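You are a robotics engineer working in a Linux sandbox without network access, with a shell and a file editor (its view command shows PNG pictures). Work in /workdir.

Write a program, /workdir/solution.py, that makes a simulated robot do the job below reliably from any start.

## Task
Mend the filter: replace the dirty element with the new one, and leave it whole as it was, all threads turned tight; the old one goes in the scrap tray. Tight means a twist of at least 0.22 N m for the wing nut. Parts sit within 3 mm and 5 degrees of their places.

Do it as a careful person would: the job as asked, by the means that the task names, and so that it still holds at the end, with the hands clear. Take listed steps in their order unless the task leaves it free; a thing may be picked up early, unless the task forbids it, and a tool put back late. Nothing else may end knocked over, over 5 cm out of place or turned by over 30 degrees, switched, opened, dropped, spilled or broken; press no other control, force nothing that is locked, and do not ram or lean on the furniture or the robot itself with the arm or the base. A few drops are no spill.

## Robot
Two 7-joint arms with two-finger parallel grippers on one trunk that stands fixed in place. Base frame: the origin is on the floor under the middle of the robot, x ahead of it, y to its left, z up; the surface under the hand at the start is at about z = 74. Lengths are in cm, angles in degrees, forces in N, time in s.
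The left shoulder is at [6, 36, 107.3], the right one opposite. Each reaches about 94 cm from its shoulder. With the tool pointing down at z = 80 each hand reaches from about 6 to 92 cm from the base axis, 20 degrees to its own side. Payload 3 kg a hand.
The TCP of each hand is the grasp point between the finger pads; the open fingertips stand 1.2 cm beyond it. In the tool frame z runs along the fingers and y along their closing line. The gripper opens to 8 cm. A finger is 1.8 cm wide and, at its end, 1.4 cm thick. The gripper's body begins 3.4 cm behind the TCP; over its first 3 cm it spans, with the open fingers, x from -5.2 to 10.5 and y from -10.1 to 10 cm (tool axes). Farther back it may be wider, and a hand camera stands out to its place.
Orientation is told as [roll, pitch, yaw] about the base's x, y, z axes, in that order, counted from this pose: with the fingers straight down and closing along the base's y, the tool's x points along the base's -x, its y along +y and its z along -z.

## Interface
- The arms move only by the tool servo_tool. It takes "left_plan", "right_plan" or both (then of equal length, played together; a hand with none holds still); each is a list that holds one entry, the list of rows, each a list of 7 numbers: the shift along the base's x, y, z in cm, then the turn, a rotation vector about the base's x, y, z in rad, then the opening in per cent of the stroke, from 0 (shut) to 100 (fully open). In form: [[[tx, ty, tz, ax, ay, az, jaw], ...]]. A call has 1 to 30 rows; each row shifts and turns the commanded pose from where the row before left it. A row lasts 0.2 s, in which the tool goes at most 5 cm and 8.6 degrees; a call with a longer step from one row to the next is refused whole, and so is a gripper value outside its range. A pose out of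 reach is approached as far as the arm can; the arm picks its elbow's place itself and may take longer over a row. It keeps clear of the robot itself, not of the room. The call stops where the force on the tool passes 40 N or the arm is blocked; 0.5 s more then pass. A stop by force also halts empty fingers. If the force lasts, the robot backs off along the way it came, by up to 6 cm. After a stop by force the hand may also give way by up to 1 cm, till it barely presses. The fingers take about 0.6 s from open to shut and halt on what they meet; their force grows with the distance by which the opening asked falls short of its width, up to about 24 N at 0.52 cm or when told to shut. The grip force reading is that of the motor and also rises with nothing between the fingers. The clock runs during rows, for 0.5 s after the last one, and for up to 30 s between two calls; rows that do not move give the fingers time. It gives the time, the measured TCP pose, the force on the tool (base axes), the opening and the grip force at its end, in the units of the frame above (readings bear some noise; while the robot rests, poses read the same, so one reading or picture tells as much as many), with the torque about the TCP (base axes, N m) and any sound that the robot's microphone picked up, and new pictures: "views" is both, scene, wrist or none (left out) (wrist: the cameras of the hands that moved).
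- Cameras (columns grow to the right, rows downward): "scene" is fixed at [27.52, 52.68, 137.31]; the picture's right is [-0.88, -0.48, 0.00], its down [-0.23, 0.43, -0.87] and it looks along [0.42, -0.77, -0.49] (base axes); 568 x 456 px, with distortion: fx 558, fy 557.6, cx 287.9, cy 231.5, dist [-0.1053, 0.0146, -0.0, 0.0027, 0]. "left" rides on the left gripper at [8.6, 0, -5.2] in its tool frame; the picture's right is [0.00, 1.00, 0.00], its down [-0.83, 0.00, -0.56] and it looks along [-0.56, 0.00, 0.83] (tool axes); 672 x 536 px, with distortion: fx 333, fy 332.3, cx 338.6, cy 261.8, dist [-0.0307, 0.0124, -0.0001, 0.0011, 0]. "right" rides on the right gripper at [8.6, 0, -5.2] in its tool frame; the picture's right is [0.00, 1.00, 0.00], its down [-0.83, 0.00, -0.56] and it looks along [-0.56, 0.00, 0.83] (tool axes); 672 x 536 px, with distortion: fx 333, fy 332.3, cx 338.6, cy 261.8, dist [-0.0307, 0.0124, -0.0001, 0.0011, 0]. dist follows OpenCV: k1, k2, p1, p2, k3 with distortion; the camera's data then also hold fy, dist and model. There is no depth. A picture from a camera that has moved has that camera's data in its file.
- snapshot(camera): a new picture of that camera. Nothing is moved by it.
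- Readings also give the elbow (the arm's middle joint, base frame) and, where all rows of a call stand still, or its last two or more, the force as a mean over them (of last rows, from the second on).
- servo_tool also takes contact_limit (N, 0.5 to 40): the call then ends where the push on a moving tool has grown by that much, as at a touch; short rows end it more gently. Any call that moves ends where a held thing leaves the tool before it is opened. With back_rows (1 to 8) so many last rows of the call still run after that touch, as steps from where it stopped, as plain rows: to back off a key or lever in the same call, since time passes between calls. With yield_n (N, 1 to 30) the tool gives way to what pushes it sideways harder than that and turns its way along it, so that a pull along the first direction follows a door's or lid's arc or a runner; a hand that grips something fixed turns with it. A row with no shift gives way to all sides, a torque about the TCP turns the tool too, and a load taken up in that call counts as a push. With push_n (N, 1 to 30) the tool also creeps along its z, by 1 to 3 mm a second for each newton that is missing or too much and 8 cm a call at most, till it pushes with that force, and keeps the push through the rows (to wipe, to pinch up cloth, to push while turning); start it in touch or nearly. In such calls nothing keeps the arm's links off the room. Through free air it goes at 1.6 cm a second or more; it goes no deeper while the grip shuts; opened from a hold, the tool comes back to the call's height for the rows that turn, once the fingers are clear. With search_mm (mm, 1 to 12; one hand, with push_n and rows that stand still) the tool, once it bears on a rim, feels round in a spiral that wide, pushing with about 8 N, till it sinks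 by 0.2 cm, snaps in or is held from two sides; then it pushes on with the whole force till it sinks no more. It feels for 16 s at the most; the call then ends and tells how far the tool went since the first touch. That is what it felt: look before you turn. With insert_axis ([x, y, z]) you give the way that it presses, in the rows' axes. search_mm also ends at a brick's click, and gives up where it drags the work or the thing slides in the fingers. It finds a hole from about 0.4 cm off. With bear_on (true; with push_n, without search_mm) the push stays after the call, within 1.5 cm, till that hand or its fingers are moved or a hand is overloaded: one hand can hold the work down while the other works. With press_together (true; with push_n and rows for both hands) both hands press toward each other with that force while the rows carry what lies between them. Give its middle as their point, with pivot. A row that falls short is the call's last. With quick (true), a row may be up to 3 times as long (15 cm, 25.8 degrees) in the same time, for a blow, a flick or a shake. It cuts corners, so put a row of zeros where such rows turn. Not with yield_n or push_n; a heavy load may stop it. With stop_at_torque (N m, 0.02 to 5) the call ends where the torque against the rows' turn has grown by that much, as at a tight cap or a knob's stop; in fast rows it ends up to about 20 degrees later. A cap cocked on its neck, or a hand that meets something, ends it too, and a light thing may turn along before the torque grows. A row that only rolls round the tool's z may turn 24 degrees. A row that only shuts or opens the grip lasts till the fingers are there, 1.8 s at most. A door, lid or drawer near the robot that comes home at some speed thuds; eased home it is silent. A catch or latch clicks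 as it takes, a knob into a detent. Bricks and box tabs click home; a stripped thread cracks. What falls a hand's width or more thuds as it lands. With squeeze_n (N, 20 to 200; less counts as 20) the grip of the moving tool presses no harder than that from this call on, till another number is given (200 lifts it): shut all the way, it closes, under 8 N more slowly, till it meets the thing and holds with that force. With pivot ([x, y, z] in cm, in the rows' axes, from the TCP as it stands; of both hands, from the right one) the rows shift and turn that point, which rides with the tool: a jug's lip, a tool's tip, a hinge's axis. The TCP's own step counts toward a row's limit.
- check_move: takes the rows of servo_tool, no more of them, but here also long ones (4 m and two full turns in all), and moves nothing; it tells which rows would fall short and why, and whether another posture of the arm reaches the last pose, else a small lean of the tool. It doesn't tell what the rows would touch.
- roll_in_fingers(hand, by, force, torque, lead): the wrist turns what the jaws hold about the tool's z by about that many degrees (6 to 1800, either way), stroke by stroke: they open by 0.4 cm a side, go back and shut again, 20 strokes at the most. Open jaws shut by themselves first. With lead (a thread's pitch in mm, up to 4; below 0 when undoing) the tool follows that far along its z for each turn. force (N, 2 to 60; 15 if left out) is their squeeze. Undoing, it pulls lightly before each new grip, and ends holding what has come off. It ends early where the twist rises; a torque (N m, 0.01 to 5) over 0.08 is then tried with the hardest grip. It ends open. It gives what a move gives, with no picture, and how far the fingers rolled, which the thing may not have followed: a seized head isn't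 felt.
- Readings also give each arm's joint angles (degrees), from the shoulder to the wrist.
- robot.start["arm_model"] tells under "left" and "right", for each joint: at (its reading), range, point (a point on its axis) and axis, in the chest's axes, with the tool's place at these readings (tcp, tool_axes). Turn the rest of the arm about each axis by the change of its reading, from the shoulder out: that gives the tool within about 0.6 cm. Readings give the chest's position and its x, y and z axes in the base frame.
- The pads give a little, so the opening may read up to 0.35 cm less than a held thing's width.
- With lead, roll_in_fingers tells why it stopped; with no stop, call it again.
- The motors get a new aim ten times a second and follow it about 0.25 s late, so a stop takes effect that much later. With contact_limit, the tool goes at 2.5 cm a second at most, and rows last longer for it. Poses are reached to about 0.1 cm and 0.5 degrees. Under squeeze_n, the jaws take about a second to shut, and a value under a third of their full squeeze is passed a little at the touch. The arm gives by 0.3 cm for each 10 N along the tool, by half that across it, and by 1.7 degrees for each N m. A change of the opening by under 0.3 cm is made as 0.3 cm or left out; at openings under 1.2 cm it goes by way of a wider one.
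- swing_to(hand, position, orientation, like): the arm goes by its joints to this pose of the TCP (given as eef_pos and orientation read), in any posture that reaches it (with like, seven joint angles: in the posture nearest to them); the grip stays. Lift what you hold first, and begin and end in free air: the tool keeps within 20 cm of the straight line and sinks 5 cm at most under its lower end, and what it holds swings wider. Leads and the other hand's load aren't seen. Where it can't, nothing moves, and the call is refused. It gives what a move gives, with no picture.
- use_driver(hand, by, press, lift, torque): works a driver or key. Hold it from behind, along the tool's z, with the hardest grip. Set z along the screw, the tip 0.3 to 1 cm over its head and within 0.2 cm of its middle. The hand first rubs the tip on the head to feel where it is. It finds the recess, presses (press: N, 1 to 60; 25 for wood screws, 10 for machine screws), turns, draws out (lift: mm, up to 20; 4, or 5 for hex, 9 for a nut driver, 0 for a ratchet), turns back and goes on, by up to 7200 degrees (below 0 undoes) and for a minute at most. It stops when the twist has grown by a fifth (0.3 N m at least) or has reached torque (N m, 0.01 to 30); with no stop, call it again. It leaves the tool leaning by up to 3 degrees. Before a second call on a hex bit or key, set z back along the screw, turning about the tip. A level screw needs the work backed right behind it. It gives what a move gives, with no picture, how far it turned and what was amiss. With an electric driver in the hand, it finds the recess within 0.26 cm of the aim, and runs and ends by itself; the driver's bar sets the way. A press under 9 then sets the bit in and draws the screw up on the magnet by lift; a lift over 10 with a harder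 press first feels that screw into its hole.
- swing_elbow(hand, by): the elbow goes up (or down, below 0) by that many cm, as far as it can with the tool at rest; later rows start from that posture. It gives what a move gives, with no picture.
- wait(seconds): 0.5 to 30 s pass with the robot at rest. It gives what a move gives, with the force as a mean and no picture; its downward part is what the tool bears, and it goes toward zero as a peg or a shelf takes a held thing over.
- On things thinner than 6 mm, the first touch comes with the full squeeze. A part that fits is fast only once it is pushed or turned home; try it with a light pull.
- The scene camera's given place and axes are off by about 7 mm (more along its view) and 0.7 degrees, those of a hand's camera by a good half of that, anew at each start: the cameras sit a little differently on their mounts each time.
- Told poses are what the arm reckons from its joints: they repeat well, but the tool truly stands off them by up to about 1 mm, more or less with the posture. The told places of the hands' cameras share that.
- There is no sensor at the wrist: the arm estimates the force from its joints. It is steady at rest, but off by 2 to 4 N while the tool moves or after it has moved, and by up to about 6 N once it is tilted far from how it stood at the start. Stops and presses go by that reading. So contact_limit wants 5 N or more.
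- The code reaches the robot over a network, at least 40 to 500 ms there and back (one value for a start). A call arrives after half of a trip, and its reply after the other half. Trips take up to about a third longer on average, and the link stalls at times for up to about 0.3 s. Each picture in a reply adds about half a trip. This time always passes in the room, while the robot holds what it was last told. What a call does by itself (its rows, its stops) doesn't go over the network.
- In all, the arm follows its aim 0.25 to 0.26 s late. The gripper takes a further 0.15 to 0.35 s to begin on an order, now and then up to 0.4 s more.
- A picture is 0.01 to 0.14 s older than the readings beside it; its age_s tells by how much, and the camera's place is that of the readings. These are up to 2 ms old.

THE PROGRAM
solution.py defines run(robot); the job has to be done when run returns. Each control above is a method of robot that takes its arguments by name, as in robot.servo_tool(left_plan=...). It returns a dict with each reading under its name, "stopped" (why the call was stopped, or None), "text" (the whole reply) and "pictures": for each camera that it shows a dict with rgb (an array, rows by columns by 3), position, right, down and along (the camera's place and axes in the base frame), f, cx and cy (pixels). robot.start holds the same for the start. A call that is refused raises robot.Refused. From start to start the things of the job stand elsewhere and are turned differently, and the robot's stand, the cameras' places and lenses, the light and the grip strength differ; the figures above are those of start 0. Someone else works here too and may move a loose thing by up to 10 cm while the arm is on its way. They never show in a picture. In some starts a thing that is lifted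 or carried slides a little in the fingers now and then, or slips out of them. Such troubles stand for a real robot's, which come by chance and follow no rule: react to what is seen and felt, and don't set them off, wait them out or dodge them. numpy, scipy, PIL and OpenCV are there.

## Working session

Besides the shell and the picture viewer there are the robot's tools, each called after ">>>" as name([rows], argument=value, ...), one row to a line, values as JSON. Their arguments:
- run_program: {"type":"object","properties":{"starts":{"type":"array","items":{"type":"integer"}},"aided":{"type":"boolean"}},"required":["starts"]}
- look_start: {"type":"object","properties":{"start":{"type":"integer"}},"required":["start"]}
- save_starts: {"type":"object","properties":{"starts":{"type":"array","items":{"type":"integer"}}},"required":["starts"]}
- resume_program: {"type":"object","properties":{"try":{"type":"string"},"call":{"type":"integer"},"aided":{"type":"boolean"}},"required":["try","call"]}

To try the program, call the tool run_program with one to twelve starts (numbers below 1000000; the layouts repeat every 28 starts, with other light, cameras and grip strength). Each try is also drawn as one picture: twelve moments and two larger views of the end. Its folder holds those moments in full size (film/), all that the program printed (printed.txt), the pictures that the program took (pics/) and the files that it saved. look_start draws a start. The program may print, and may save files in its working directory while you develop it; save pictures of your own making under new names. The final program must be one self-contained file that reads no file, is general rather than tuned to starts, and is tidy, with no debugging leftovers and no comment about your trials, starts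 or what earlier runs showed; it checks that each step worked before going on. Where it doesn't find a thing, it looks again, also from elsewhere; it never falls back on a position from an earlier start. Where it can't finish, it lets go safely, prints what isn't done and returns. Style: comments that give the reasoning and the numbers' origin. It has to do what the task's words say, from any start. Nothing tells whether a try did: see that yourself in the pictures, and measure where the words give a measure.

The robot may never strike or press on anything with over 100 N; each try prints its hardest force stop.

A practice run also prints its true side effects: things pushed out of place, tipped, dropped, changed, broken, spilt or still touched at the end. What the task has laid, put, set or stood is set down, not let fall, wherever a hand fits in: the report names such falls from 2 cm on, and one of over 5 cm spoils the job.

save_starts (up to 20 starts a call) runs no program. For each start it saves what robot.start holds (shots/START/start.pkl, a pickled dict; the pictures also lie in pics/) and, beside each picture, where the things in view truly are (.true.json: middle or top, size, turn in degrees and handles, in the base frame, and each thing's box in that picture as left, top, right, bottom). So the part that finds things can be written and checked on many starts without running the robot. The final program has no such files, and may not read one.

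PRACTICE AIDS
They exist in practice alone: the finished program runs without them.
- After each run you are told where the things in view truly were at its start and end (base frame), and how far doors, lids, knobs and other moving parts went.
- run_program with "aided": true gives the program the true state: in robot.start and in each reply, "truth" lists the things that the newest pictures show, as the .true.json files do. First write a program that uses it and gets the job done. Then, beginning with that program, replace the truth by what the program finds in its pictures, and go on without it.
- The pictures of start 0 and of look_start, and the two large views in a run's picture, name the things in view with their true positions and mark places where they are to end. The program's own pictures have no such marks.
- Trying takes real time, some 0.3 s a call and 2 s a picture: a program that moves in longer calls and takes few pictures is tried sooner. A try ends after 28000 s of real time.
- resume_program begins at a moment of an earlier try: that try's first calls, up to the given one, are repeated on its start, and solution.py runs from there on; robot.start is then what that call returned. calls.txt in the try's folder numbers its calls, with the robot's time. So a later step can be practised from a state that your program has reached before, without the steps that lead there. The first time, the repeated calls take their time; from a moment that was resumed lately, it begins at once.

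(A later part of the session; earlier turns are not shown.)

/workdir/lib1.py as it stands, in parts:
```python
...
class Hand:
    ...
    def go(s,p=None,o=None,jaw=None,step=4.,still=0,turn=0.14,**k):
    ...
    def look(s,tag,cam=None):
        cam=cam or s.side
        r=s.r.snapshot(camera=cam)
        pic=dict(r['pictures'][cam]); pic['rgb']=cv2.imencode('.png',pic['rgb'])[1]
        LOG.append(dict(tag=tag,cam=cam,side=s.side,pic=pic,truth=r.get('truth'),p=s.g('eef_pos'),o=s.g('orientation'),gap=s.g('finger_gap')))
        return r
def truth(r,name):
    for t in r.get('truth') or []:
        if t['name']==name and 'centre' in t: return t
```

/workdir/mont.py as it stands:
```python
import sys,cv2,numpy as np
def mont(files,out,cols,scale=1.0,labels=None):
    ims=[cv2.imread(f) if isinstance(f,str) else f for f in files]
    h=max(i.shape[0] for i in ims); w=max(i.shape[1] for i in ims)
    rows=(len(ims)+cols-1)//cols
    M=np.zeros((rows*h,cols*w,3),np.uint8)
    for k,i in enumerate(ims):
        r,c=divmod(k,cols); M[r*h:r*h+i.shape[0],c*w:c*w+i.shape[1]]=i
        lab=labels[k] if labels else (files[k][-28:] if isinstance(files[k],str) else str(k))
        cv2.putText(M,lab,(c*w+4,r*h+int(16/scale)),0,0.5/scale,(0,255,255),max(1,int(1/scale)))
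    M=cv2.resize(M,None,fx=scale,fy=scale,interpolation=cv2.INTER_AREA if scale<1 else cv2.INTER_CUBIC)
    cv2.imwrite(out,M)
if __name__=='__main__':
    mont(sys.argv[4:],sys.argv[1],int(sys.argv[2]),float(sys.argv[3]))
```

View /workdir/v/a.png

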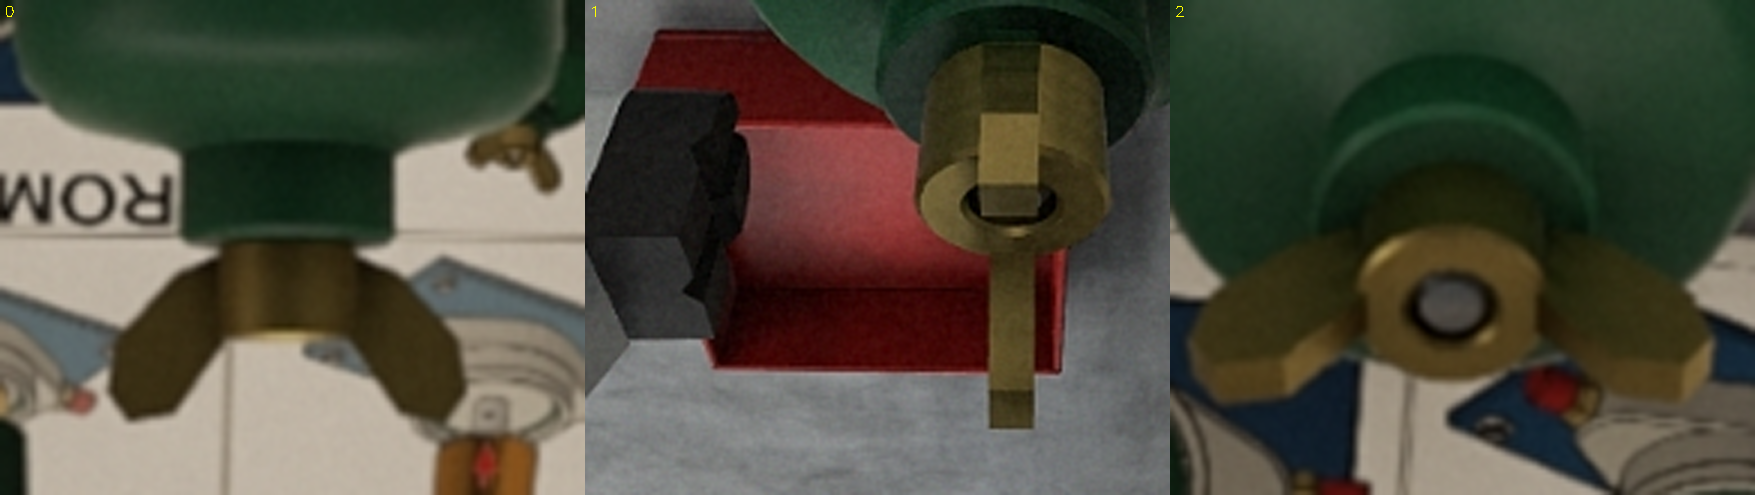

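```bash
cd /workdir && cat > vis0.py <<'E'
import numpy as np, cv2, pickle, glob
from scipy.spatial.transform import Rotation as Rot
def lathe(profile,n=48):
    a=np.arange(n)*2*np.pi/n
    return np.array([[r*np.cos(t),r*np.sin(t),z] for r,z in profile for t in a])
def wing(s,W=[(0.9,0.2),(1.6,0.5),(2.3,1.3),(2.4,2.0),(2.15,2.4),(1.55,2.3),(0.9,1.35)],t=0.21):
    return np.array([[s*x,y,z] for x,z in W for y in(-t,t)])
SH={'filter bowl':[lathe([(3.65,0),(3.65,6.8),(3.4,7.5),(2.8,8.0),(1.5,8.4)]),lathe([(1.5,8.3),(1.5,9.8)])],
 'wing nut':[lathe([(0.93,0),(0.93,1.4)],24),wing(1),wing(-1)],
 'new element':[lathe([(2.8,0),(2.8,7.2)])],'dirty element':[lathe([(2.8,0),(2.8,7.2)])]}
class View:
    def __init__(s,pic):
        s.rgb=pic['rgb'] if pic['rgb'].ndim==3 else cv2.imdecode(pic['rgb'],1)
        s.R0=np.array([pic['right'],pic['down'],pic['along']],float).T; s.p0=np.array(pic['position'],float)
        s.f=np.array([pic['f'],pic['fy']]); s.c=np.array([pic['cx'],pic['cy']]); s.d=np.array(pic['dist'],float)
        s.set(np.zeros(6))
    def set(s,m): s.R=s.R0@Rot.from_rotvec(m[3:]).as_matrix(); s.p=s.p0+s.R0@m[:3]
    def project(s,P):
        q=(P-s.p)@s.R; z=np.maximum(q[...,2],0.3); x=q[...,0]/z; y=q[...,1]/z; r2=np.minimum(x*x+y*y,2.0)
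        k1,k2,p1,p2,k3=s.d; k=1+r2*(k1+r2*(k2+r2*k3))
        return np.stack([x*k+2*p1*x*y+p2*(r2+2*x*x),y*k+p1*(r2+2*y*y)+2*p2*x*y],-1)*s.f+s.c
    def mask(s,parts,p,R):
        m=np.zeros(s.rgb.shape[:2],np.uint8)
        for P in parts:
            cv2.fillConvexPoly(m,cv2.convexHull(np.round(s.project(P@R.T+p)*16).astype(np.int32)),1,shift=4)
        return m
def tpose(t):
    return np.array([*t['centre'][:2],t['foot_top_z'][0]]),Rot.from_euler('z',t['yaw'],degrees=True).as_matrix()
def tr(e,n):
    for t in e['truth'] or []:
        if t['name']==n and 'centre' in t: return t
E
cat > col.py <<'E'
from vis0 import *
from mont import mont
def wb(rgb):
    f=cv2.GaussianBlur(rgb.astype(np.float32),(0,0),0.8)
    q=f[:340:4,::4].reshape(-1,3); q=q[(q.min(1)>50)&(q.max(1)<1.45*q.min(1))]
    g=np.median(q,0); return f/g*128,g
ims=[]
data={n:[] for n in list(SH)+['bg']}
for f in sorted(glob.glob('runs/010_*/log.pkl')):
    L=pickle.load(open(f,'rb')); gs=[]
    for e in L:
        if e['tag'] not in('high','hover','cal'): continue
        v=View(e['pic']); w,g=wb(v.rgb); gs.append(g); allm=0
        for n in SH:
            t=tr(e,n)
            if not t or t['tilt']>5: continue
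            m=v.mask(SH[n],*tpose(t)); allm=allm|m
            if np.linalg.norm(np.array(t['centre'][:2])-e['p'][:2])>1 or (e['tag']=='cal' and 'elem' in n) or (e['tag']=='cal' and 'nut' in n): continue
            m=cv2.erode(m,np.ones((13,13) if 'nut' in n else (25,25)))
            data[n].append(w[m>0][::3])
        m=cv2.dilate(allm,np.ones((41,41)))==0; m[200:]=0
        data['bg'].append(w[m][::50])
    print(f[9:16],np.min(gs,0).round(),np.max(gs,0).round())
for n,d in data.items():
    d=np.concatenate(d)+4
    a=np.log(d[:,0]/d[:,1]); b=np.log(d[:,1]/d[:,2]); l=np.log(d.max(1)/128)
    for x,y,rx,ry in((a,b,(-1.5,1.5),(-1,2)),(a,l,(-1.5,1.5),(-3.5,1))):
        H=np.histogram2d(y,x,bins=300,range=[ry,rx])[0]; H=np.log1p(H); H=cv2.applyColorMap((H/H.max()*255).astype(np.uint8),cv2.COLORMAP_JET)
        for k in np.arange(-4,3,0.5):
            c=(255,255,255) if k==0 else (90,90,90)
            u=int((k-rx[0])/(rx[1]-rx[0])*300); w=int((k-ry[0])/(ry[1]-ry[0])*300)
            cv2.line(H,(u,0),(u,300),c);cv2.line(H,(0,w),(300,w),c)
        ims.append(H)
mont(ims[::2]+ims[1::2],'v/a.png',5,labels=[n+' x:R/G y:G/B' for n in data]+[n+' y:max' for n in data])
E
python3 col.py
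```

```text
start0/ [112. 113. 113.] [139. 142. 145.]
start1/ [89. 90. 95.] [103. 104. 109.]
start10 [95. 97. 94.] [113. 112. 109.]
start11 [102. 103. 101.] [123. 124. 121.]
start12 [97. 98. 96.] [130. 131. 129.]
start3/ [102. 106. 110.] [137. 135. 136.]
start4/ [96. 98. 98.] [116. 118. 117.]
start5/ [121. 122. 122.] [148. 150. 149.]
start6/ [106. 109. 112.] [141. 145. 149.]
start7/ [108. 110. 109.] [131. 133. 131.]
start8/ [96. 93. 89.] [110. 107. 103.]
start9/ [95. 99. 97.] [124. 121. 115.]
```

View /workdir/v/a.png

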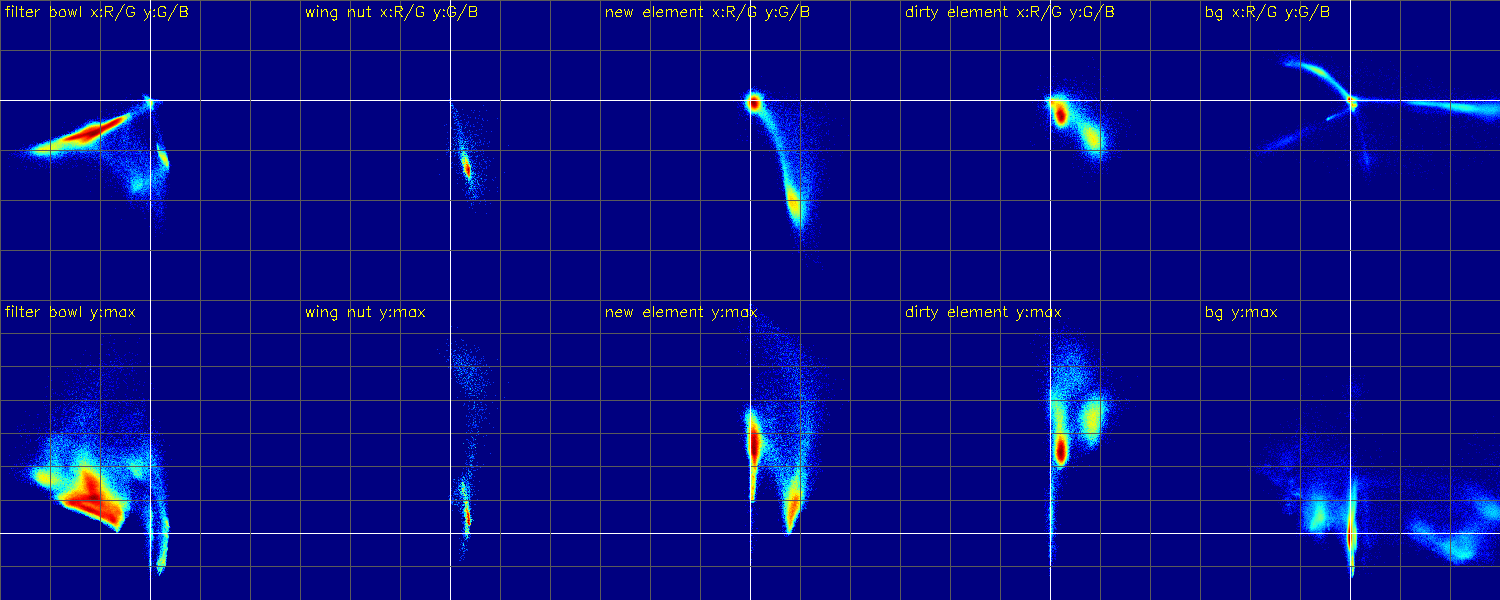

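```bash
cd /workdir && cat > e9.py <<'E'
def run(robot):
    st={'last':robot.start}
    L=Hand(robot,'left',st); R=Hand(robot,'right',st)
    r=robot.check_move(left_plan=[[[0,10,-20,0,0,0,100],[0,0,0,0,0,2.5,100],[60,0,0,0,0,0,100]]]); print({k:v for k,v in r.items() if k not in('pictures','truth','text')})
    r=robot.check_move(left_plan=[[[0,10,-20,0,0,0,100]]]); print({k:v for k,v in r.items() if k not in('pictures','truth')})
    R.go([42,-50,108])
    # element grip with an offset along tool x
    e=np.array(truth(robot.start,'new element')['centre'][:2])
    L.go([*e,100]); L.go([e[0]+0.5,e[1],81.0]); L.go(jaw=0,still=3); print('offset grip',truth(L.look('x'),'new element')['centre'],e,L.g('finger_gap')); L.go(jaw=100); L.go([*e,100])
    for pitch in (30,45,60,70,-25,-35,-45,-60):
        L.go([55,42,90],o=[0,pitch,0],jaw=50)
        L.go([55,42,83 if pitch<-40 else 79])
        L.go([55,42,74],step=0.3,contact_limit=6)
        print(pitch,L.g('eef_pos'),L.g('joint angles')); L.look('t','scene')
        L.go([55,42,90])
    L.go([55,42,90],o=[0,0,0]);L.go([55,42,77]);L.go([55,42,74],step=0.2,contact_limit=6);print(L.g('eef_pos'));L.go([55,42,100])
E
cat lib1.py e9.py > solution.py
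```

```text
(no output)
```

>>> run_program(starts=[3], aided=true)

```text
start 3: the program ran to its end; ended at 89 s after 53 calls; force stops 0; side effects: none; picture: runs/011_start3/film.png
truly, at the start (base frame, cm): new element middle [72.3, 16.1, 77.6], turned -96.0 degrees; filter bowl middle [67.0, -5.0, 83.3], turned -90.0 degrees; wing nut middle [67.0, -5.0, 89.4], turned -90.0 degrees; scrap tray top [62.0, -28.0, 74.4], turned -90.0 degrees; scrap tray middle [62.0, -28.0, 75.7], turned -90.0 degrees
truly, at the end (base frame, cm): new element middle [72.2, 16.1, 77.6], turned -96.0 degrees; filter bowl middle [67.0, -5.0, 83.3], turned -90.0 degrees; wing nut middle [67.0, -5.0, 89.4], turned -90.0 degrees; scrap tray top [62.0, -28.0, 74.4], turned -90.0 degrees; scrap tray middle [62.0, -28.0, 75.7], turned -90.0 degrees
{'stopped': None, 'left hand would fall short': 'row 3 (row 3: joint 7 at its end (1 is at the shoulder); short by 47.6 cm and 0.0 degrees; no clear posture reaches the last pose from here)'}
{'stopped': None, 'text': 'every row is in reach', 'every row is in reach': ''}
offset grip [72.2, 16.1, 77.6] [72.3 16.1] 5.58
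30 [54.97 42.02 75.51] [ -1.8  38.   -4.3 112.6  -0.3  59.4  -5.6]
45 [55.   41.97 75.5 ] [-1.8 47.  -4.1 97.6 -1.1 80.3 -5.1]
60 [55.   41.99 76.26] [ -2.   57.5  -3.9  80.9  -1.7 101.5  -5.4]
70 [55.   41.99 77.35] [ -1.9  65.2  -3.9  68.4  -2.7 116.2  -5.7]
-25 [55.04 42.03 75.52] [-38.1  40.4  36.3 142.6  37.7 -28.  -52. ]
   !! 52.6 ['left hand out of reach, approached as far as the arm can: row 3 (row 3: joint 6 at its end (1 is at the shoulder); short by 3.1 cm and 0.0 degrees)']
   !! 55.8 ['left hand out of reach, approached as far as the arm can: row 13 (row 13: joint 6 at its end (1 is at the shoulder); short by 0.5 cm and 0.0 degrees)']
-35 [55.35 42.11 79.49] [-21.5  30.8  11.6 150.1  -2.8 -33.  -10.2]
   !! 60.3 ['left hand out of reach, approached as far as the arm can: row 2 (row 2: joint 6 at its end (1 is at the shoulder); short by 1.9 cm and 0.0 degrees)']
-45 [56.18 42.56 84.27] [-39.4  26.4  28.2 152.6  -1.7 -32.5 -16.5]
-60 [56.14 42.54 84.24] [ -99.    70.9   68.6  142.1 -159.5   33.1   87.4]
[56.15 42.56 84.26]
```

```bash
cd /workdir && mkdir -p src
cat > src/p1.py <<'E'
"""Change the element of an oil filter.

The wing nut is screwed off and set aside, the bowl is set aside, the dirty element goes into
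the scrap tray, the new one onto the rod, the bowl back over it, and the nut is turned tight.

Every part is found by fitting its outline to pictures of the hand cameras, and is looked at
again just before the fingers shut. A part that has slipped out is searched for, stood up if
it has fallen over, and taken again.

Lengths are in cm, angles in degrees unless a name says otherwise, forces in N.
"""
import itertools
from collections import namedtuple

import cv2
import numpy as np
from scipy.spatial import ConvexHull
from scipy.spatial.transform import Rotation

TABLE = 74.0                    # height of the bench, from the job's description
UP = np.array([0.0, 0.0, 1.0])

# Heights on the filter, measured on it above the bench.
SEAT = TABLE + 4.4              # floor of the cup that carries element and bowl
NUT_SEAT = SEAT + 9.8           # top of the seated bowl's neck
ROD_TOP = TABLE + 15.5
PITCH = 0.125                   # M8 thread
THREAD = 0.7                    # the nut's rise from tight to free


class Trouble(Exception):
    """A step that cannot be brought to a good end."""


class Dropped(Exception):
    """The held part has left the fingers."""


# ---------------------------------------------------------------------------------- geometry

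def turn(yaw, tilt=0.0, spin=0.0):
    """Rotation by spin about z, then tilt about y, then yaw about z."""
    return Rotation.from_euler("ZYZ", [yaw, tilt, spin], degrees=True).as_matrix()


def wrap(angle, period=360.0):
    return (angle + period / 2) % period - period / 2


def heading(vector):
    return float(np.degrees(np.arctan2(vector[1], vector[0])))


def apart(a, b):
    """Distance on the bench's plane."""
    return float(np.hypot(a[0] - b[0], a[1] - b[1]))


def at_height(point, z):
    return np.array([point[0], point[1], z], float)


def lathe(profile, sides=48):
    """Corners of a solid of revolution, from (radius, z) pairs."""
    angles = np.arange(sides) * 2 * np.pi / sides
    return np.array([[r * np.cos(a), r * np.sin(a), z] for r, z in profile for a in angles])


def box(xs, ys, zs):
    return np.array(list(itertools.product(xs, ys, zs)), float)


def skin(corners, spacing=0.7):
    """Points that cover the surface of a convex solid."""
    points = []
    for a, b, c in corners[ConvexHull(corners).simplices]:
        n = int(max(np.linalg.norm(b - a), np.linalg.norm(c - a)) / spacing * 1.5) + 1
        u, v = np.mgrid[:n + 1, :n + 1].reshape(2, -1) / n
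        points.append((a + u[:, None] * (b - a) + v[:, None] * (c - a))[u + v <= 1.0001])
    points = np.concatenate(points)
    return points[np.unique(np.round(points / spacing), axis=0, return_index=True)[1]]


class Place(namedtuple("Place", "origin axes")):
    """Where a thing is: the middle of its foot, and its axes (z from foot to top)."""

    def of(self, points):
        return np.asarray(points) @ self.axes.T + self.origin

    def then(self, inner):
        return Place(self.of(inner.origin), self.axes @ inner.axes)

    def inverse(self):
        return Place(-self.origin @ self.axes, self.axes.T)

    @property
    def tilt(self):
        return float(np.degrees(np.arccos(np.clip(self.axes[2, 2], -1, 1))))


class Thing:
    """A thing of the job: its outline as convex solids, its colour, and its last known place."""

    def __init__(self, name, colour, solids, walls=None):
        self.name, self.colour, self.solids = name, colour, solids
        self.corners = np.concatenate(solids)
        self.height = self.corners[:, 2].max()
        self.middle = UP * self.height / 2
        self.radius = np.linalg.norm(self.corners - self.middle, axis=1).max()
        self.skin = np.concatenate([skin(s) for s in walls or solids])
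        self.place = None


# The parts' shapes, measured in close pictures and with the finger gap.
WING = [(0.9, 0.2), (1.6, 0.5), (2.3, 1.3), (2.4, 2.0), (2.15, 2.4), (1.55, 2.3), (0.9, 1.35)]
NUT = [lathe([(0.93, 0), (0.93, 1.4)], 24)] + [
    np.array([[side * x, y, z] for x, z in WING for y in (-0.21, 0.21)]) for side in (1, -1)]
BOWL = [lathe([(3.65, 0), (3.65, 6.8), (3.4, 7.5), (2.8, 8.0), (1.5, 8.4)]),
        lathe([(1.5, 8.3), (1.5, 9.8)])]
ELEMENT = [lathe([(2.8, 0), (2.8, 7.2)])]
TRAY = [box((-6.5, 6.5), (-7.5, 7.5), (0, 3.5))]
TRAY_FLOOR = 0.4
TRAY_WALLS = ([box((6.0 * s, 6.5 * s), (-7.5, 7.5), (0, 3.5)) for s in (1, -1)]
              + [box((-6.5, 6.5), (7.0 * s, 7.5 * s), (0, 3.5)) for s in (1, -1)])
PLATE = [box((-6, 6), (-8, 8), (0, 0.5))]
HEAD = [np.concatenate([lathe([(4.6, 0.5), (4.6, 3.4)], 16), box((-1.2, 1.2), (-6.6, 6.6), (0.5, 3.4))]),
        box((-0.9, 0.9), (-8.6, 8.6), (1.0, 2.9)),          # the two ports
        lathe([(4.3, 3.4), (4.3, 5.2)], 16),                # the cup
        lathe([(0.9, 5.2), (0.9, 11.2)], 8),                # stand pipe and rod
        lathe([(0.4, 11.2), (0.4, ROD_TOP - TABLE)], 8)]
# The leaflet is an A3 board that leans back from its front edge.
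LEAFLET = [np.concatenate([box((0, 0.1), (-21, 21), (0,)), box((19.2, 19.3), (-21, 21), (26.5,))])]
LEAFLET_ROOM = [np.concatenate([LEAFLET[0], box((19.3,), (-21, 21), (0,))])]


def finger_solids(gap):
    """Both fingers in the tool's frame: pads as described, shanks widening to the body."""
    solids = []
    for s in (1, -1):
        inner, outer = s * gap / 2, s * (gap / 2 + 1.4)
        solids.append(box((-0.9, 0.9), (inner, outer), (-1.0, 1.2)))
        solids.append(np.concatenate([box((-0.9, 0.9), (inner + s * 0.8, outer + s * 0.4), (-0.2,)),
                                      box((-1.1, 1.1), (inner + s * 1.0, outer + s * 1.4), (-3.6,))]))
    return solids


E
cat > src/p2.py <<'E'
# ------------------------------------------------------------------------------------ vision

def ramp(x, zero, one):
    return np.clip((x - zero) / (one - zero), 0, 1)


class View:
    """One picture with its camera. mount is the camera's true seat against the told one
    (shift and rotation vector in its own axes); blind marks what the hand itself hides."""

    def __init__(self, picture, mount, tool=None, gap=8.0):
        self.told = Place(np.array(picture["position"], float),
                          np.array([picture[k] for k in ("right", "down", "along")], float).T)
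        self.focal = np.array([picture["f"], picture.get("fy", picture["f"])])
        self.centre = np.array([picture["cx"], picture["cy"]])
        self.dist = np.array(picture.get("dist", np.zeros(5)), float)
        self.seat(mount)
        # The grey bench fills most of every picture, so it serves as the white balance.
        rgb = cv2.GaussianBlur(np.asarray(picture["rgb"], np.float32), (0, 0), 0.8)
        sample = rgb[:340:4, ::4].reshape(-1, 3)
        grey = sample[(sample.min(1) > 45) & (sample.max(1) < 1.45 * sample.min(1))]
        self.rgb = rgb / (np.median(grey, axis=0) if len(grey) else np.float32(128))
        self.masks = {}
        self.blind = np.zeros(rgb.shape[:2], np.uint8)
        if tool is not None:
            self.blind = cv2.dilate(self.outline(finger_solids(gap), tool), np.ones((25, 25)))
            self.blind[485:] = 1                            # the gripper's body

    def seat(self, mount):
        self.camera = self.told.then(Place(mount[:3], Rotation.from_rotvec(mount[3:]).as_matrix()))

    def project(self, points):
        q = (points - self.camera.origin) @ self.camera.axes
        x, y = np.moveaxis(q[..., :2] / np.maximum(q[..., 2:], 0.3), -1, 0)
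        r2 = np.minimum(x * x + y * y, 2.0)                 # the lens model ends at the corners
        k1, k2, p1, p2, k3 = self.dist
        k = 1 + r2 * (k1 + r2 * (k2 + r2 * k3))
        xc, yc = np.clip(x, -2, 2), np.clip(y, -2, 2)
        return np.stack([x * k + 2 * p1 * xc * yc + p2 * (r2 + 2 * xc * xc),
                         y * k + p1 * (r2 + 2 * yc * yc) + 2 * p2 * xc * yc], -1) * self.focal + self.centre

    def ray(self, pixel):
        flat = np.array([[(pixel - self.centre) / self.focal]])
        x, y = cv2.undistortPoints(flat, np.eye(3), self.dist).ravel()
        ray = self.camera.axes @ [x, y, 1.0]
        return ray / np.linalg.norm(ray)

    def outline(self, solids, place):
        image = np.zeros(self.rgb.shape[:2], np.uint8)
        for solid in solids:
            pixels = np.clip(self.project(place.of(solid)), -2000, 2000)
            cv2.fillConvexPoly(image, cv2.convexHull(np.round(pixels * 16).astype(np.int32)), 1, shift=4)
        return image

    def mask(self, colour):
        """How well each pixel has that colour, 0 to 1. The bounds lie between the parts'
        colours, told as log(red/green), log(green/blue) and log(brightness/bench)."""
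        if colour not in self.masks:
            log = np.log(self.rgb + 0.03)
            a, b, light = log[..., 0] - log[..., 1], log[..., 1] - log[..., 2], log.max(2)

            def dark():
                return (ramp(light, -0.7, -1.0) * ramp(a, -0.22, -0.1) * ramp(b, -0.25, -0.12)
                        * ramp(a - 1.5 * np.maximum(b, 0), 0.4, 0.2))

            def orange():
                return ramp(b, 0.15, 0.35) * ramp(a - 0.3 * b, -0.04, 0.04) * ramp(a - 0.7 * b, 0.1, 0)

            rules = {
                "green": lambda: ramp(a, -0.1, -0.22) * ramp(b, 0, 0.08) * ramp(b + 0.6 * a, 0.45, 0.25),
                "brass": lambda: (ramp(b, 0.18, 0.4) * ramp(a - 0.3 * b, 0.12, 0.04)
                                  * ramp(a + 0.35 * b, -0.08, 0.05)),
                "orange": orange,
                "fresh": lambda: np.minimum(orange() + dark(), 1),
                "dirty": lambda: dark() * ramp(b, 0.9, 0.7),
                "red": lambda: ramp(a, 0.3, 0.5) * ramp(b - 0.25 * a, 0.15, 0.05),
                "blue": lambda: ramp(a, -0.1, -0.2) * ramp(b, -0.08, -0.18) * ramp(light, -1.3, -1.0),
                "white": lambda: ramp(light, 0.15, 0.3) * ramp(np.abs(a) + np.abs(b), 0.35, 0.25),
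            }
            self.masks[colour] = rules[colour]().astype(np.float32)
        return self.masks[colour]


def sample(image, pixels, outside=0):
    pixels = np.asarray(pixels, np.float32)
    return cv2.remap(image, pixels[..., 0], pixels[..., 1], cv2.INTER_LINEAR,
                     borderMode=cv2.BORDER_CONSTANT, borderValue=outside)


def rim_points(view, thing, place):
    """Points of the thing that lie on its outline (own frame), with outward normals in the picture."""
    hulls = []
    for solid in thing.solids:
        pixels = np.clip(view.project(place.of(solid)), -2000, 2000)
        order = cv2.convexHull(pixels.astype(np.float32), returnPoints=False).ravel()
        step = np.roll(pixels[order], -1, axis=0) - pixels[order]
        length = np.linalg.norm(step, axis=1) + 1e-9
        hulls.append((solid[order], pixels[order], step[:, ::-1] * [1, -1] / length[:, None], length))
    spacing = np.clip(sum(h[3].sum() for h in hulls) / 160, 2.0, 10.0)
    points, normals = [], []
    for i, (corners, _, normal, length) in enumerate(hulls):
        ends = np.cumsum(length)
        along = np.arange(spacing / 2, ends[-1], spacing)
        edge = np.searchsorted(ends, along)
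        rest = ((ends[edge] - along) / length[edge])[:, None]
        mine = corners[edge] * rest + np.roll(corners, -1, axis=0)[edge] * (1 - rest)
        pixels = view.project(place.of(mine))
        free = np.ones(len(mine), bool)
        for j, (_, starts, others, _) in enumerate(hulls):
            if j != i:
                free &= (pixels @ others.T - (starts * others).sum(1)).max(1) > 1.0
        points.append(mine[free])
        normals.append(normal[edge][free])
    return np.concatenate(points), np.concatenate(normals)


def match_edges(view, thing, place, reach, hidden):
    """Pairs points of the outline with the nearest place, up to reach pixels off, where the
    thing's colour ends. The colour picks the edge; the steepest change gives its exact place."""
    points, normals = rim_points(view, thing, place)
    pixels = view.project(place.of(points))
    if len(points):
        near = pixels[:, None] + np.array([-4, 0, 4])[:, None] * normals[:, None]
        seen = sample(hidden, near, 1).max(1) == 0
        points, normals, pixels = points[seen], normals[seen], pixels[seen]
    if not len(points):
        return points, normals, pixels, np.zeros(0)
    steps = np.arange(-reach - 4, reach + 5.0)
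    lines = pixels[:, None] + steps[:, None] * normals[:, None]
    colour, rgb = sample(view.mask(thing.colour), lines), sample(view.rgb, lines)
    ending = (colour[:, :-8] + colour[:, 2:-6] - colour[:, 6:-2] - colour[:, 8:]) / 2
    slope = np.linalg.norm(rgb[:, 2:] - rgb[:, :-2], axis=2)
    merit = np.maximum(ending, 0) * np.sqrt(slope[:, 3:-3]) / (1 + (steps[4:-4] / reach) ** 2)
    merit[sample(hidden, lines, 1)[:, 4:-4] > 0] = 0
    rows, best = np.arange(len(points)), merit.argmax(1)
    weight = ramp(ending[rows, best], 0.25, 0.7) * (merit[rows, best] > 0)
    best = best + 2 + np.stack([slope[rows, best + k] for k in (2, 3, 4)]).argmax(0)
    before, peak, after = (slope[rows, best + k] for k in (-1, 0, 1))
    shift = steps[best + 1] + np.clip((after - before) / np.maximum(4 * peak - 2 * (before + after), 1e-6), -1, 1)
    return points, normals, pixels + shift[:, None] * normals, weight


Fit = namedtuple("Fit", "places mount")
STANDING = (3, 3, 0.001, 0.001, 0.001, 30)      # how far a fit may go: x, y, z and turns about them
LOOSE = (3, 3, 1.5, 20, 20, 30)


def fit(views, things, places, freedom, reaches, hidden=None, mount=None):
    """Moves the things, as one body, till their outlines lie on the pictures' edges (robust
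    Gauss-Newton). With a mount, the camera's seat is fitted too."""
    hidden = hidden or [view.blind for view in views]
    pivot = places[0].of(things[0].middle)
    spread = np.array([*freedom[:3], *np.radians(freedom[3:])])
    state = np.zeros(6)
    if mount is not None:       # the hand cameras are told to be off by about 4 mm and 0.4 degrees
        spread = np.concatenate([spread, [0.4] * 3, np.radians([0.4] * 3)])
        state = np.concatenate([state, mount])

    def apply(state):
        if mount is not None:
            for view in views:
                view.seat(state[6:])
        axes = Rotation.from_rotvec(state[3:6]).as_matrix()
        return [Place(pivot + state[:3] - axes @ pivot, axes).then(place) for place in places]

    for reach in reaches:
        now = apply(state)
        matches = [(view, k, *match_edges(view, thing, now[k], reach, cover))
                   for view, cover in zip(views, hidden) for k, thing in enumerate(things)]

        def misfit(state):
            moved = apply(state)
            return np.concatenate([((view.project(moved[k].of(points)) - found) * normals).sum(1)
                                   for view, k, points, normals, found, _ in matches])

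        trust = np.concatenate([m[-1] for m in matches])
        error = misfit(state)
        slopes = np.stack([(misfit(state + 1e-4 * unit) - error) / 1e-4 for unit in np.eye(len(state))], 1)
        step = np.zeros(len(state))
        for scale in (reach, reach / 2, reach / 4):
            # Neighbouring edge points err alike, so ten of them count as one pixel-true reading.
            weight = 0.1 * trust / (1 + ((error + slopes @ step) / scale) ** 2) ** 2
            step = -np.linalg.solve(slopes.T @ (slopes * weight[:, None]) + np.diag(spread ** -2.0),
                                    slopes.T @ (weight * error) + state / spread ** 2)
        state = state + step
    return Fit(apply(state), state[6:])


def agreement(views, thing, place, hidden=None, within=1.5):
    """The share of the visible outline that lies on an edge of the thing's colour, times the
    share of the inside that has this colour. Near 1 for a true place."""
    on_edge = rim = coloured = area = 0.0
    for view, cover in zip(views, hidden or [view.blind for view in views]):
        points, normals, found, weight = match_edges(view, thing, place, int(2 * within) + 1, cover)
        off = ((view.project(place.of(points)) - found) * normals).sum(1)
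        on_edge += (weight * np.exp(-0.5 * (off / within) ** 2)).sum()
        rim += len(points)
        inside = view.outline(thing.solids, place) > cover
        coloured += view.mask(thing.colour)[inside].sum()
        area += inside.sum()
    return on_edge / max(rim, 30) * coloured / max(area, 1)


E
cat > tcommon.py <<'E'
import pickle,glob,json,time,sys
for f in sorted(glob.glob('src/p*.py')): exec(compile(open(f).read(),f,'exec'))
from mont import mont
np.set_printoptions(precision=2,suppress=True,linewidth=160)
FLIP=np.diag([-1.,1,-1])
def tool_of(p,o): return Place(np.array(p,float),Rotation.from_euler('xyz',o,degrees=True).as_matrix()@FLIP)
def view_of(e,mount=np.zeros(6)):
    pic=dict(e['pic']); pic['rgb']=cv2.imdecode(pic['rgb'],1)
    return View(pic,mount,tool_of(e['p'],e['o']) if e['cam']!='scene' else None,float(e['gap']))
def tr(e,n):
    for t in e['truth'] or []:
        if t['name']==n and 'centre' in t: return t
def tplace(t): return Place(np.array([*t['centre'][:2],t['foot_top_z'][0]]),turn(t['yaw']))
def draw(v,items,crop=None,size=None):
    im=np.clip(v.rgb*128,0,255).astype(np.uint8)[...,::-1].copy(); im[v.blind>0]=im[v.blind>0]//2+np.array([60,0,60],np.uint8)
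    o=np.zeros(2); s=1
    if crop is not None:
        px=np.concatenate([v.project(p.of(t.corners)) for t,p in items]); c=(px.min(0)+px.max(0))/2; r=(px.max(0)-px.min(0)).max()/2*crop
        o=c-r; s=size/(2*r); im=cv2.warpAffine(im,np.array([[s,0,-o[0]*s],[0,s,-o[1]*s]]),(size,size),flags=cv2.INTER_CUBIC)
    for t,p in items:
        P,N=rim_points(v,t,p)
        for q in (v.project(p.of(P))-o)*s: cv2.circle(im,tuple(int(x) for x in np.round(np.clip(q,-3000,3000))),1 if s>1.5 else 0,(255,255,0),-1)
    return im
E
cat > t_cal.py <<'E'
exec(open('tcommon.py').read())
bowl=Thing('b','green',BOWL); nut=Thing('n','brass',NUT); el=Thing('e','fresh',ELEMENT); de=Thing('d','dirty',ELEMENT)
TH={'filter bowl':bowl,'wing nut':nut,'new element':el,'dirty element':de}
ims=[]; out={}
for f in sorted(glob.glob('runs/010_*/log.pkl')):
    L=pickle.load(open(f,'rb'))
    es=[e for e in L if e['tag'] in('over','cal')]; vs=[view_of(e) for e in es]
    P=[tplace(tr(es[1],'wing nut')),tplace(tr(es[1],'filter bowl'))]
    t=time.time()
    F=fit(vs,[nut,bowl],[Place(p.origin+[0.3,-0.3,0],p.axes) for p in P],STANDING,(20,20,12,8,4,3,3),mount=np.zeros(6))
    print(f[9:16],F.places[0].origin-P[0].origin,round(heading(F.places[0].axes[:,0]),1),F.mount[:3],np.degrees(F.mount[3:]),'ag %.2f %.2f'%(agreement(vs,nut,F.places[0]),agreement(vs,bowl,F.places[1])),'%.1fs'%(time.time()-t))
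    out[f]=F.mount
    if len(ims)<10: ims+=[draw(v,[(nut,F.places[0]),(bowl,F.places[1])],1.2,380) for v in vs+[view_of(e,F.mount) for e in L if e['tag']=='at nut']]
pickle.dump(out,open('v/mounts.pkl','wb'))
mont(ims,'v/a.png',5)
E
python3 t_cal.py
```

```text
start0/ [-0.01 -0.06  0.  ] -90.2 [-0.03 -0.14  1.24] [-0.08  0.1   0.05] ag 0.58 0.43 0.3s
start1/ [-0.08 -0.06  0.  ] -90.0 [ 0.12 -0.18  0.47] [0.23 0.48 0.16] ag 0.55 0.47 0.3s
start10 [0.04 0.   0.  ] -89.9 [-0.05 -0.06  1.21] [ 0.48 -0.26 -0.07] ag 0.53 0.46 0.3s
start11 [-0.03  0.01  0.  ] -89.5 [-0.23 -0.07  0.16] [ 0.4  -0.05  0.04] ag 0.49 0.57 0.3s
start12 [-0.06 -0.01  0.  ] -89.9 [-0.16 -0.28  0.54] [ 0.33 -0.13 -0.02] ag 0.54 0.45 0.3s
start3/ [ 0.01 -0.03  0.  ] -89.6 [-0.34 -0.18  0.85] [ 0.29 -0.1   0.  ] ag 0.52 0.50 0.3s
start4/ [0.01 0.05 0.  ] -90.3 [ 0.   -0.03  0.31] [0.19 0.2  0.04] ag 0.48 0.53 0.3s
start5/ [-0.12  0.03  0.  ] -90.4 [0.23 0.18 0.93] [0.08 0.42 0.12] ag 0.51 0.48 0.3s
start6/ [-0.    0.01  0.  ] -89.8 [-0.19  0.05  0.94] [0.58 0.2  0.12] ag 0.54 0.49 0.3s
start7/ [-0.01  0.01  0.  ] -89.6 [-0.19 -0.02  0.22] [ 0.19 -0.21 -0.04] ag 0.52 0.49 0.3s
start8/ [-0.    0.03  0.  ] -90.0 [-0.1   0.2   1.84] [ 0.27 -0.02  0.  ] ag 0.54 0.49 0.3s
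start9/ [-0.06 -0.03  0.  ] -89.9 [-0.45 -0.1   0.23] [-0.1   0.02  0.04] ag 0.52 0.50 0.3s
```

View /workdir/v/a.png

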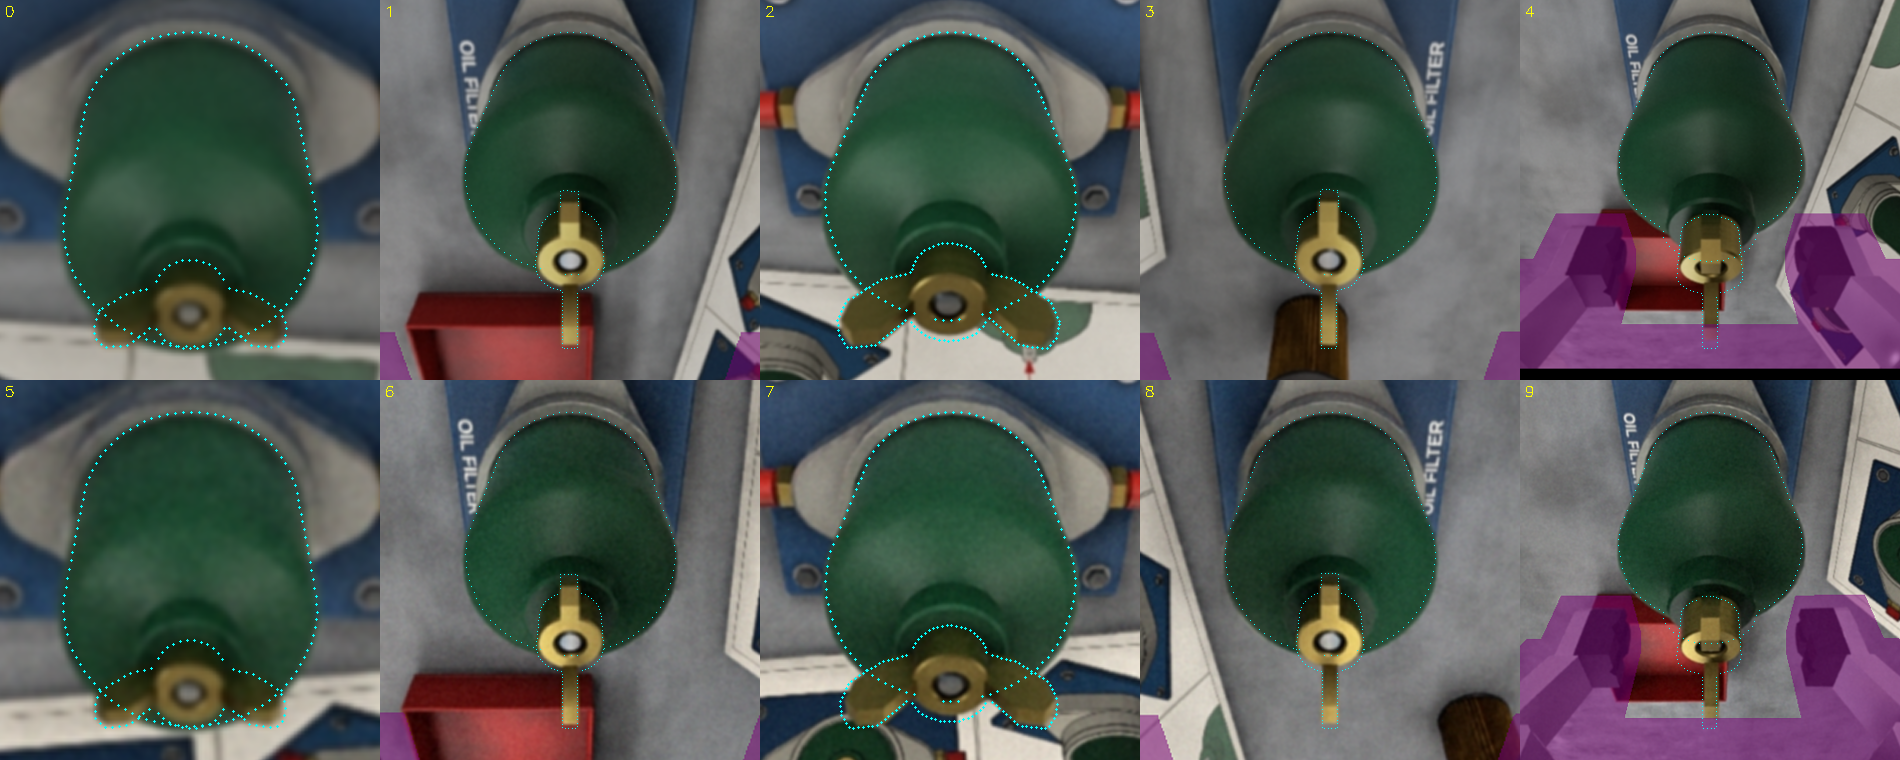

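```bash
cd /workdir && cat > t_shape.py <<'E'
exec(open('tcommon.py').read())
def shapes(s):
    R,z0,r1,r2,r3,zs,rn=s[:7]; hr,hh,wt=s[7:10]; W=[(0.85,s[10]),(1.6,s[11]),(s[12],s[13]),(s[14],s[15]),(s[16],s[17]),(s[18],s[19]),(0.85,s[20])]
    return {'filter bowl':[lathe([(R,0),(R,z0),(r1,7.3),(r2,7.75),(r3,8.1),(1.5,zs)]),lathe([(rn,8.2),(rn,9.8)])],
     'wing nut':[lathe([(hr,0),(hr,hh)],24)]+[np.array([[q*x,y,z] for x,z in W for y in(-wt,wt)]) for q in(1,-1)],
     'new element':[lathe([(s[21],0),(s[22],7.2)])],'dirty element':[lathe([(s[21],0),(s[22],7.2)])]}
s=np.array([3.75,6.7,3.6,3.25,2.7,8.4,1.5, .92,1.3,.21, .2,.5,2.3,1.3,2.4,2.0,2.15,2.4,1.55,2.3,1.25, 2.8,2.8]); s0=s.copy()
col={'filter bowl':'green','wing nut':'brass','new element':'fresh','dirty element':'dirty'}
class T: pass
runs=[]
for f in sorted(glob.glob('runs/010_*/log.pkl'))[:10]:
    L=pickle.load(open(f,'rb')); side=L[0]['side']; obs=[]
    for e in L:
        if e['cam']!=side or e['tag'] not in('cal','at nut','hover','at','high','lifted'): continue
        for n in col:
            t=tr(e,n)
            if not t or t['tilt']>0.5 or apart(t['centre'],e['p'])>1: continue
            if e['tag']=='lifted' and (t['foot_top_z'][0]<90 or n=='wing nut'): continue
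            if 78<t['foot_top_z'][0]<79 and 'elem' in n: continue
            if 78<t['foot_top_z'][0]<79 and e['tag']!='cal': continue
            obs.append((e,n,tplace(t)))
    runs.append([np.zeros(6),obs,f])
def sd(v,solids,P,px):
    out=[]
    for S in solids:
        q=v.project(P.of(S)); q=q[cv2.convexHull(q.astype(np.float32),returnPoints=False).ravel()]
        d=np.roll(q,-1,0)-q; n=d[:,::-1]*[1,-1]/np.linalg.norm(d,axis=1)[:,None]
        out.append((px@n.T-(q*n).sum(1)).max(1))
    return np.min(out,0)
for reach in (16,10,6,5,4,4):
    S=shapes(s); Sd=[shapes(s+0.005*u) for u in np.eye(len(s))]; N=len(s)+6*len(runs); H=np.zeros((N,N)); g=np.zeros(N); res=[]
    for i,(m,obs,f) in enumerate(runs):
        for e,n,P in obs:
            v=view_of(e,m); t=T(); t.solids=S[n]; t.colour=col[n]
            pts,nor,px,w=match_edges(v,t,P,reach,v.blind)
            if 78<P.origin[2]<79: w=w*(pts[:,2]>2)
            r=sd(v,S[n],P,px); J=np.zeros((len(r),N))
            for k in (range(7) if 'bowl' in n else range(7,21) if 'nut' in n else (21,22)): J[:,k]=(sd(v,Sd[k][n],P,px)-r)/0.005
            for k in range(6):
                v.seat(m+1e-4*np.eye(6)[k]); J[:,len(s)+6*i+k]=(sd(v,S[n],P,px)-r)/1e-4
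            w=w/(1+(r/(reach/2))**2); H+=J.T@(J*w[:,None]); g+=J.T@(w*r); res.append(r[w>0.1])
    H[:len(s),:len(s)]+=np.eye(len(s))*3000; g[:len(s)]+=3000*(s-s0)
    d=-np.linalg.solve(H,g); s=s+d[:len(s)]
    for i,r in enumerate(runs): r[0]=r[0]+d[len(s)+6*i:][:6]
    print(reach,np.concatenate(res).std().round(2))
print(s)
for m,_,f in runs: print(f[9:16],m[:3],np.degrees(m[3:]))
E
python3 t_shape.py
```

```text
16 5.8
10 1.92
6 1.27
5 1.19
4 1.15
4 1.16
[3.77 6.71 3.73 3.51 2.7  8.4  1.41 0.91 1.29 0.23 0.14 0.55 2.29 1.3  2.39 2.   2.12 2.39 1.51 2.31 1.35 2.8  2.8 ]
start0/ [ 0.04 -0.11  0.92] [-0.02  0.12  0.01]
start1/ [ 0.22 -0.15  0.11] [-0.    0.27  0.71]
start10 [-0.02 -0.06  0.79] [ 0.55 -0.35  0.2 ]
start11 [-0.12 -0.06 -0.45] [ 0.16 -0.44  0.73]
start12 [-0.12 -0.22  0.21] [ 0.31 -0.15 -0.03]
start3/ [-0.26 -0.23  0.39] [ 0.02 -0.29  0.33]
start4/ [-0.05 -0.06 -0.19] [-0.04  0.3  -0.48]
start5/ [0.08 0.23 0.53] [-0.17  1.03 -0.99]
start6/ [-0.18  0.11  0.48] [0.62 0.14 0.47]
start7/ [-0.14 -0.01 -0.25] [ 0.06 -0.39  0.41]
```

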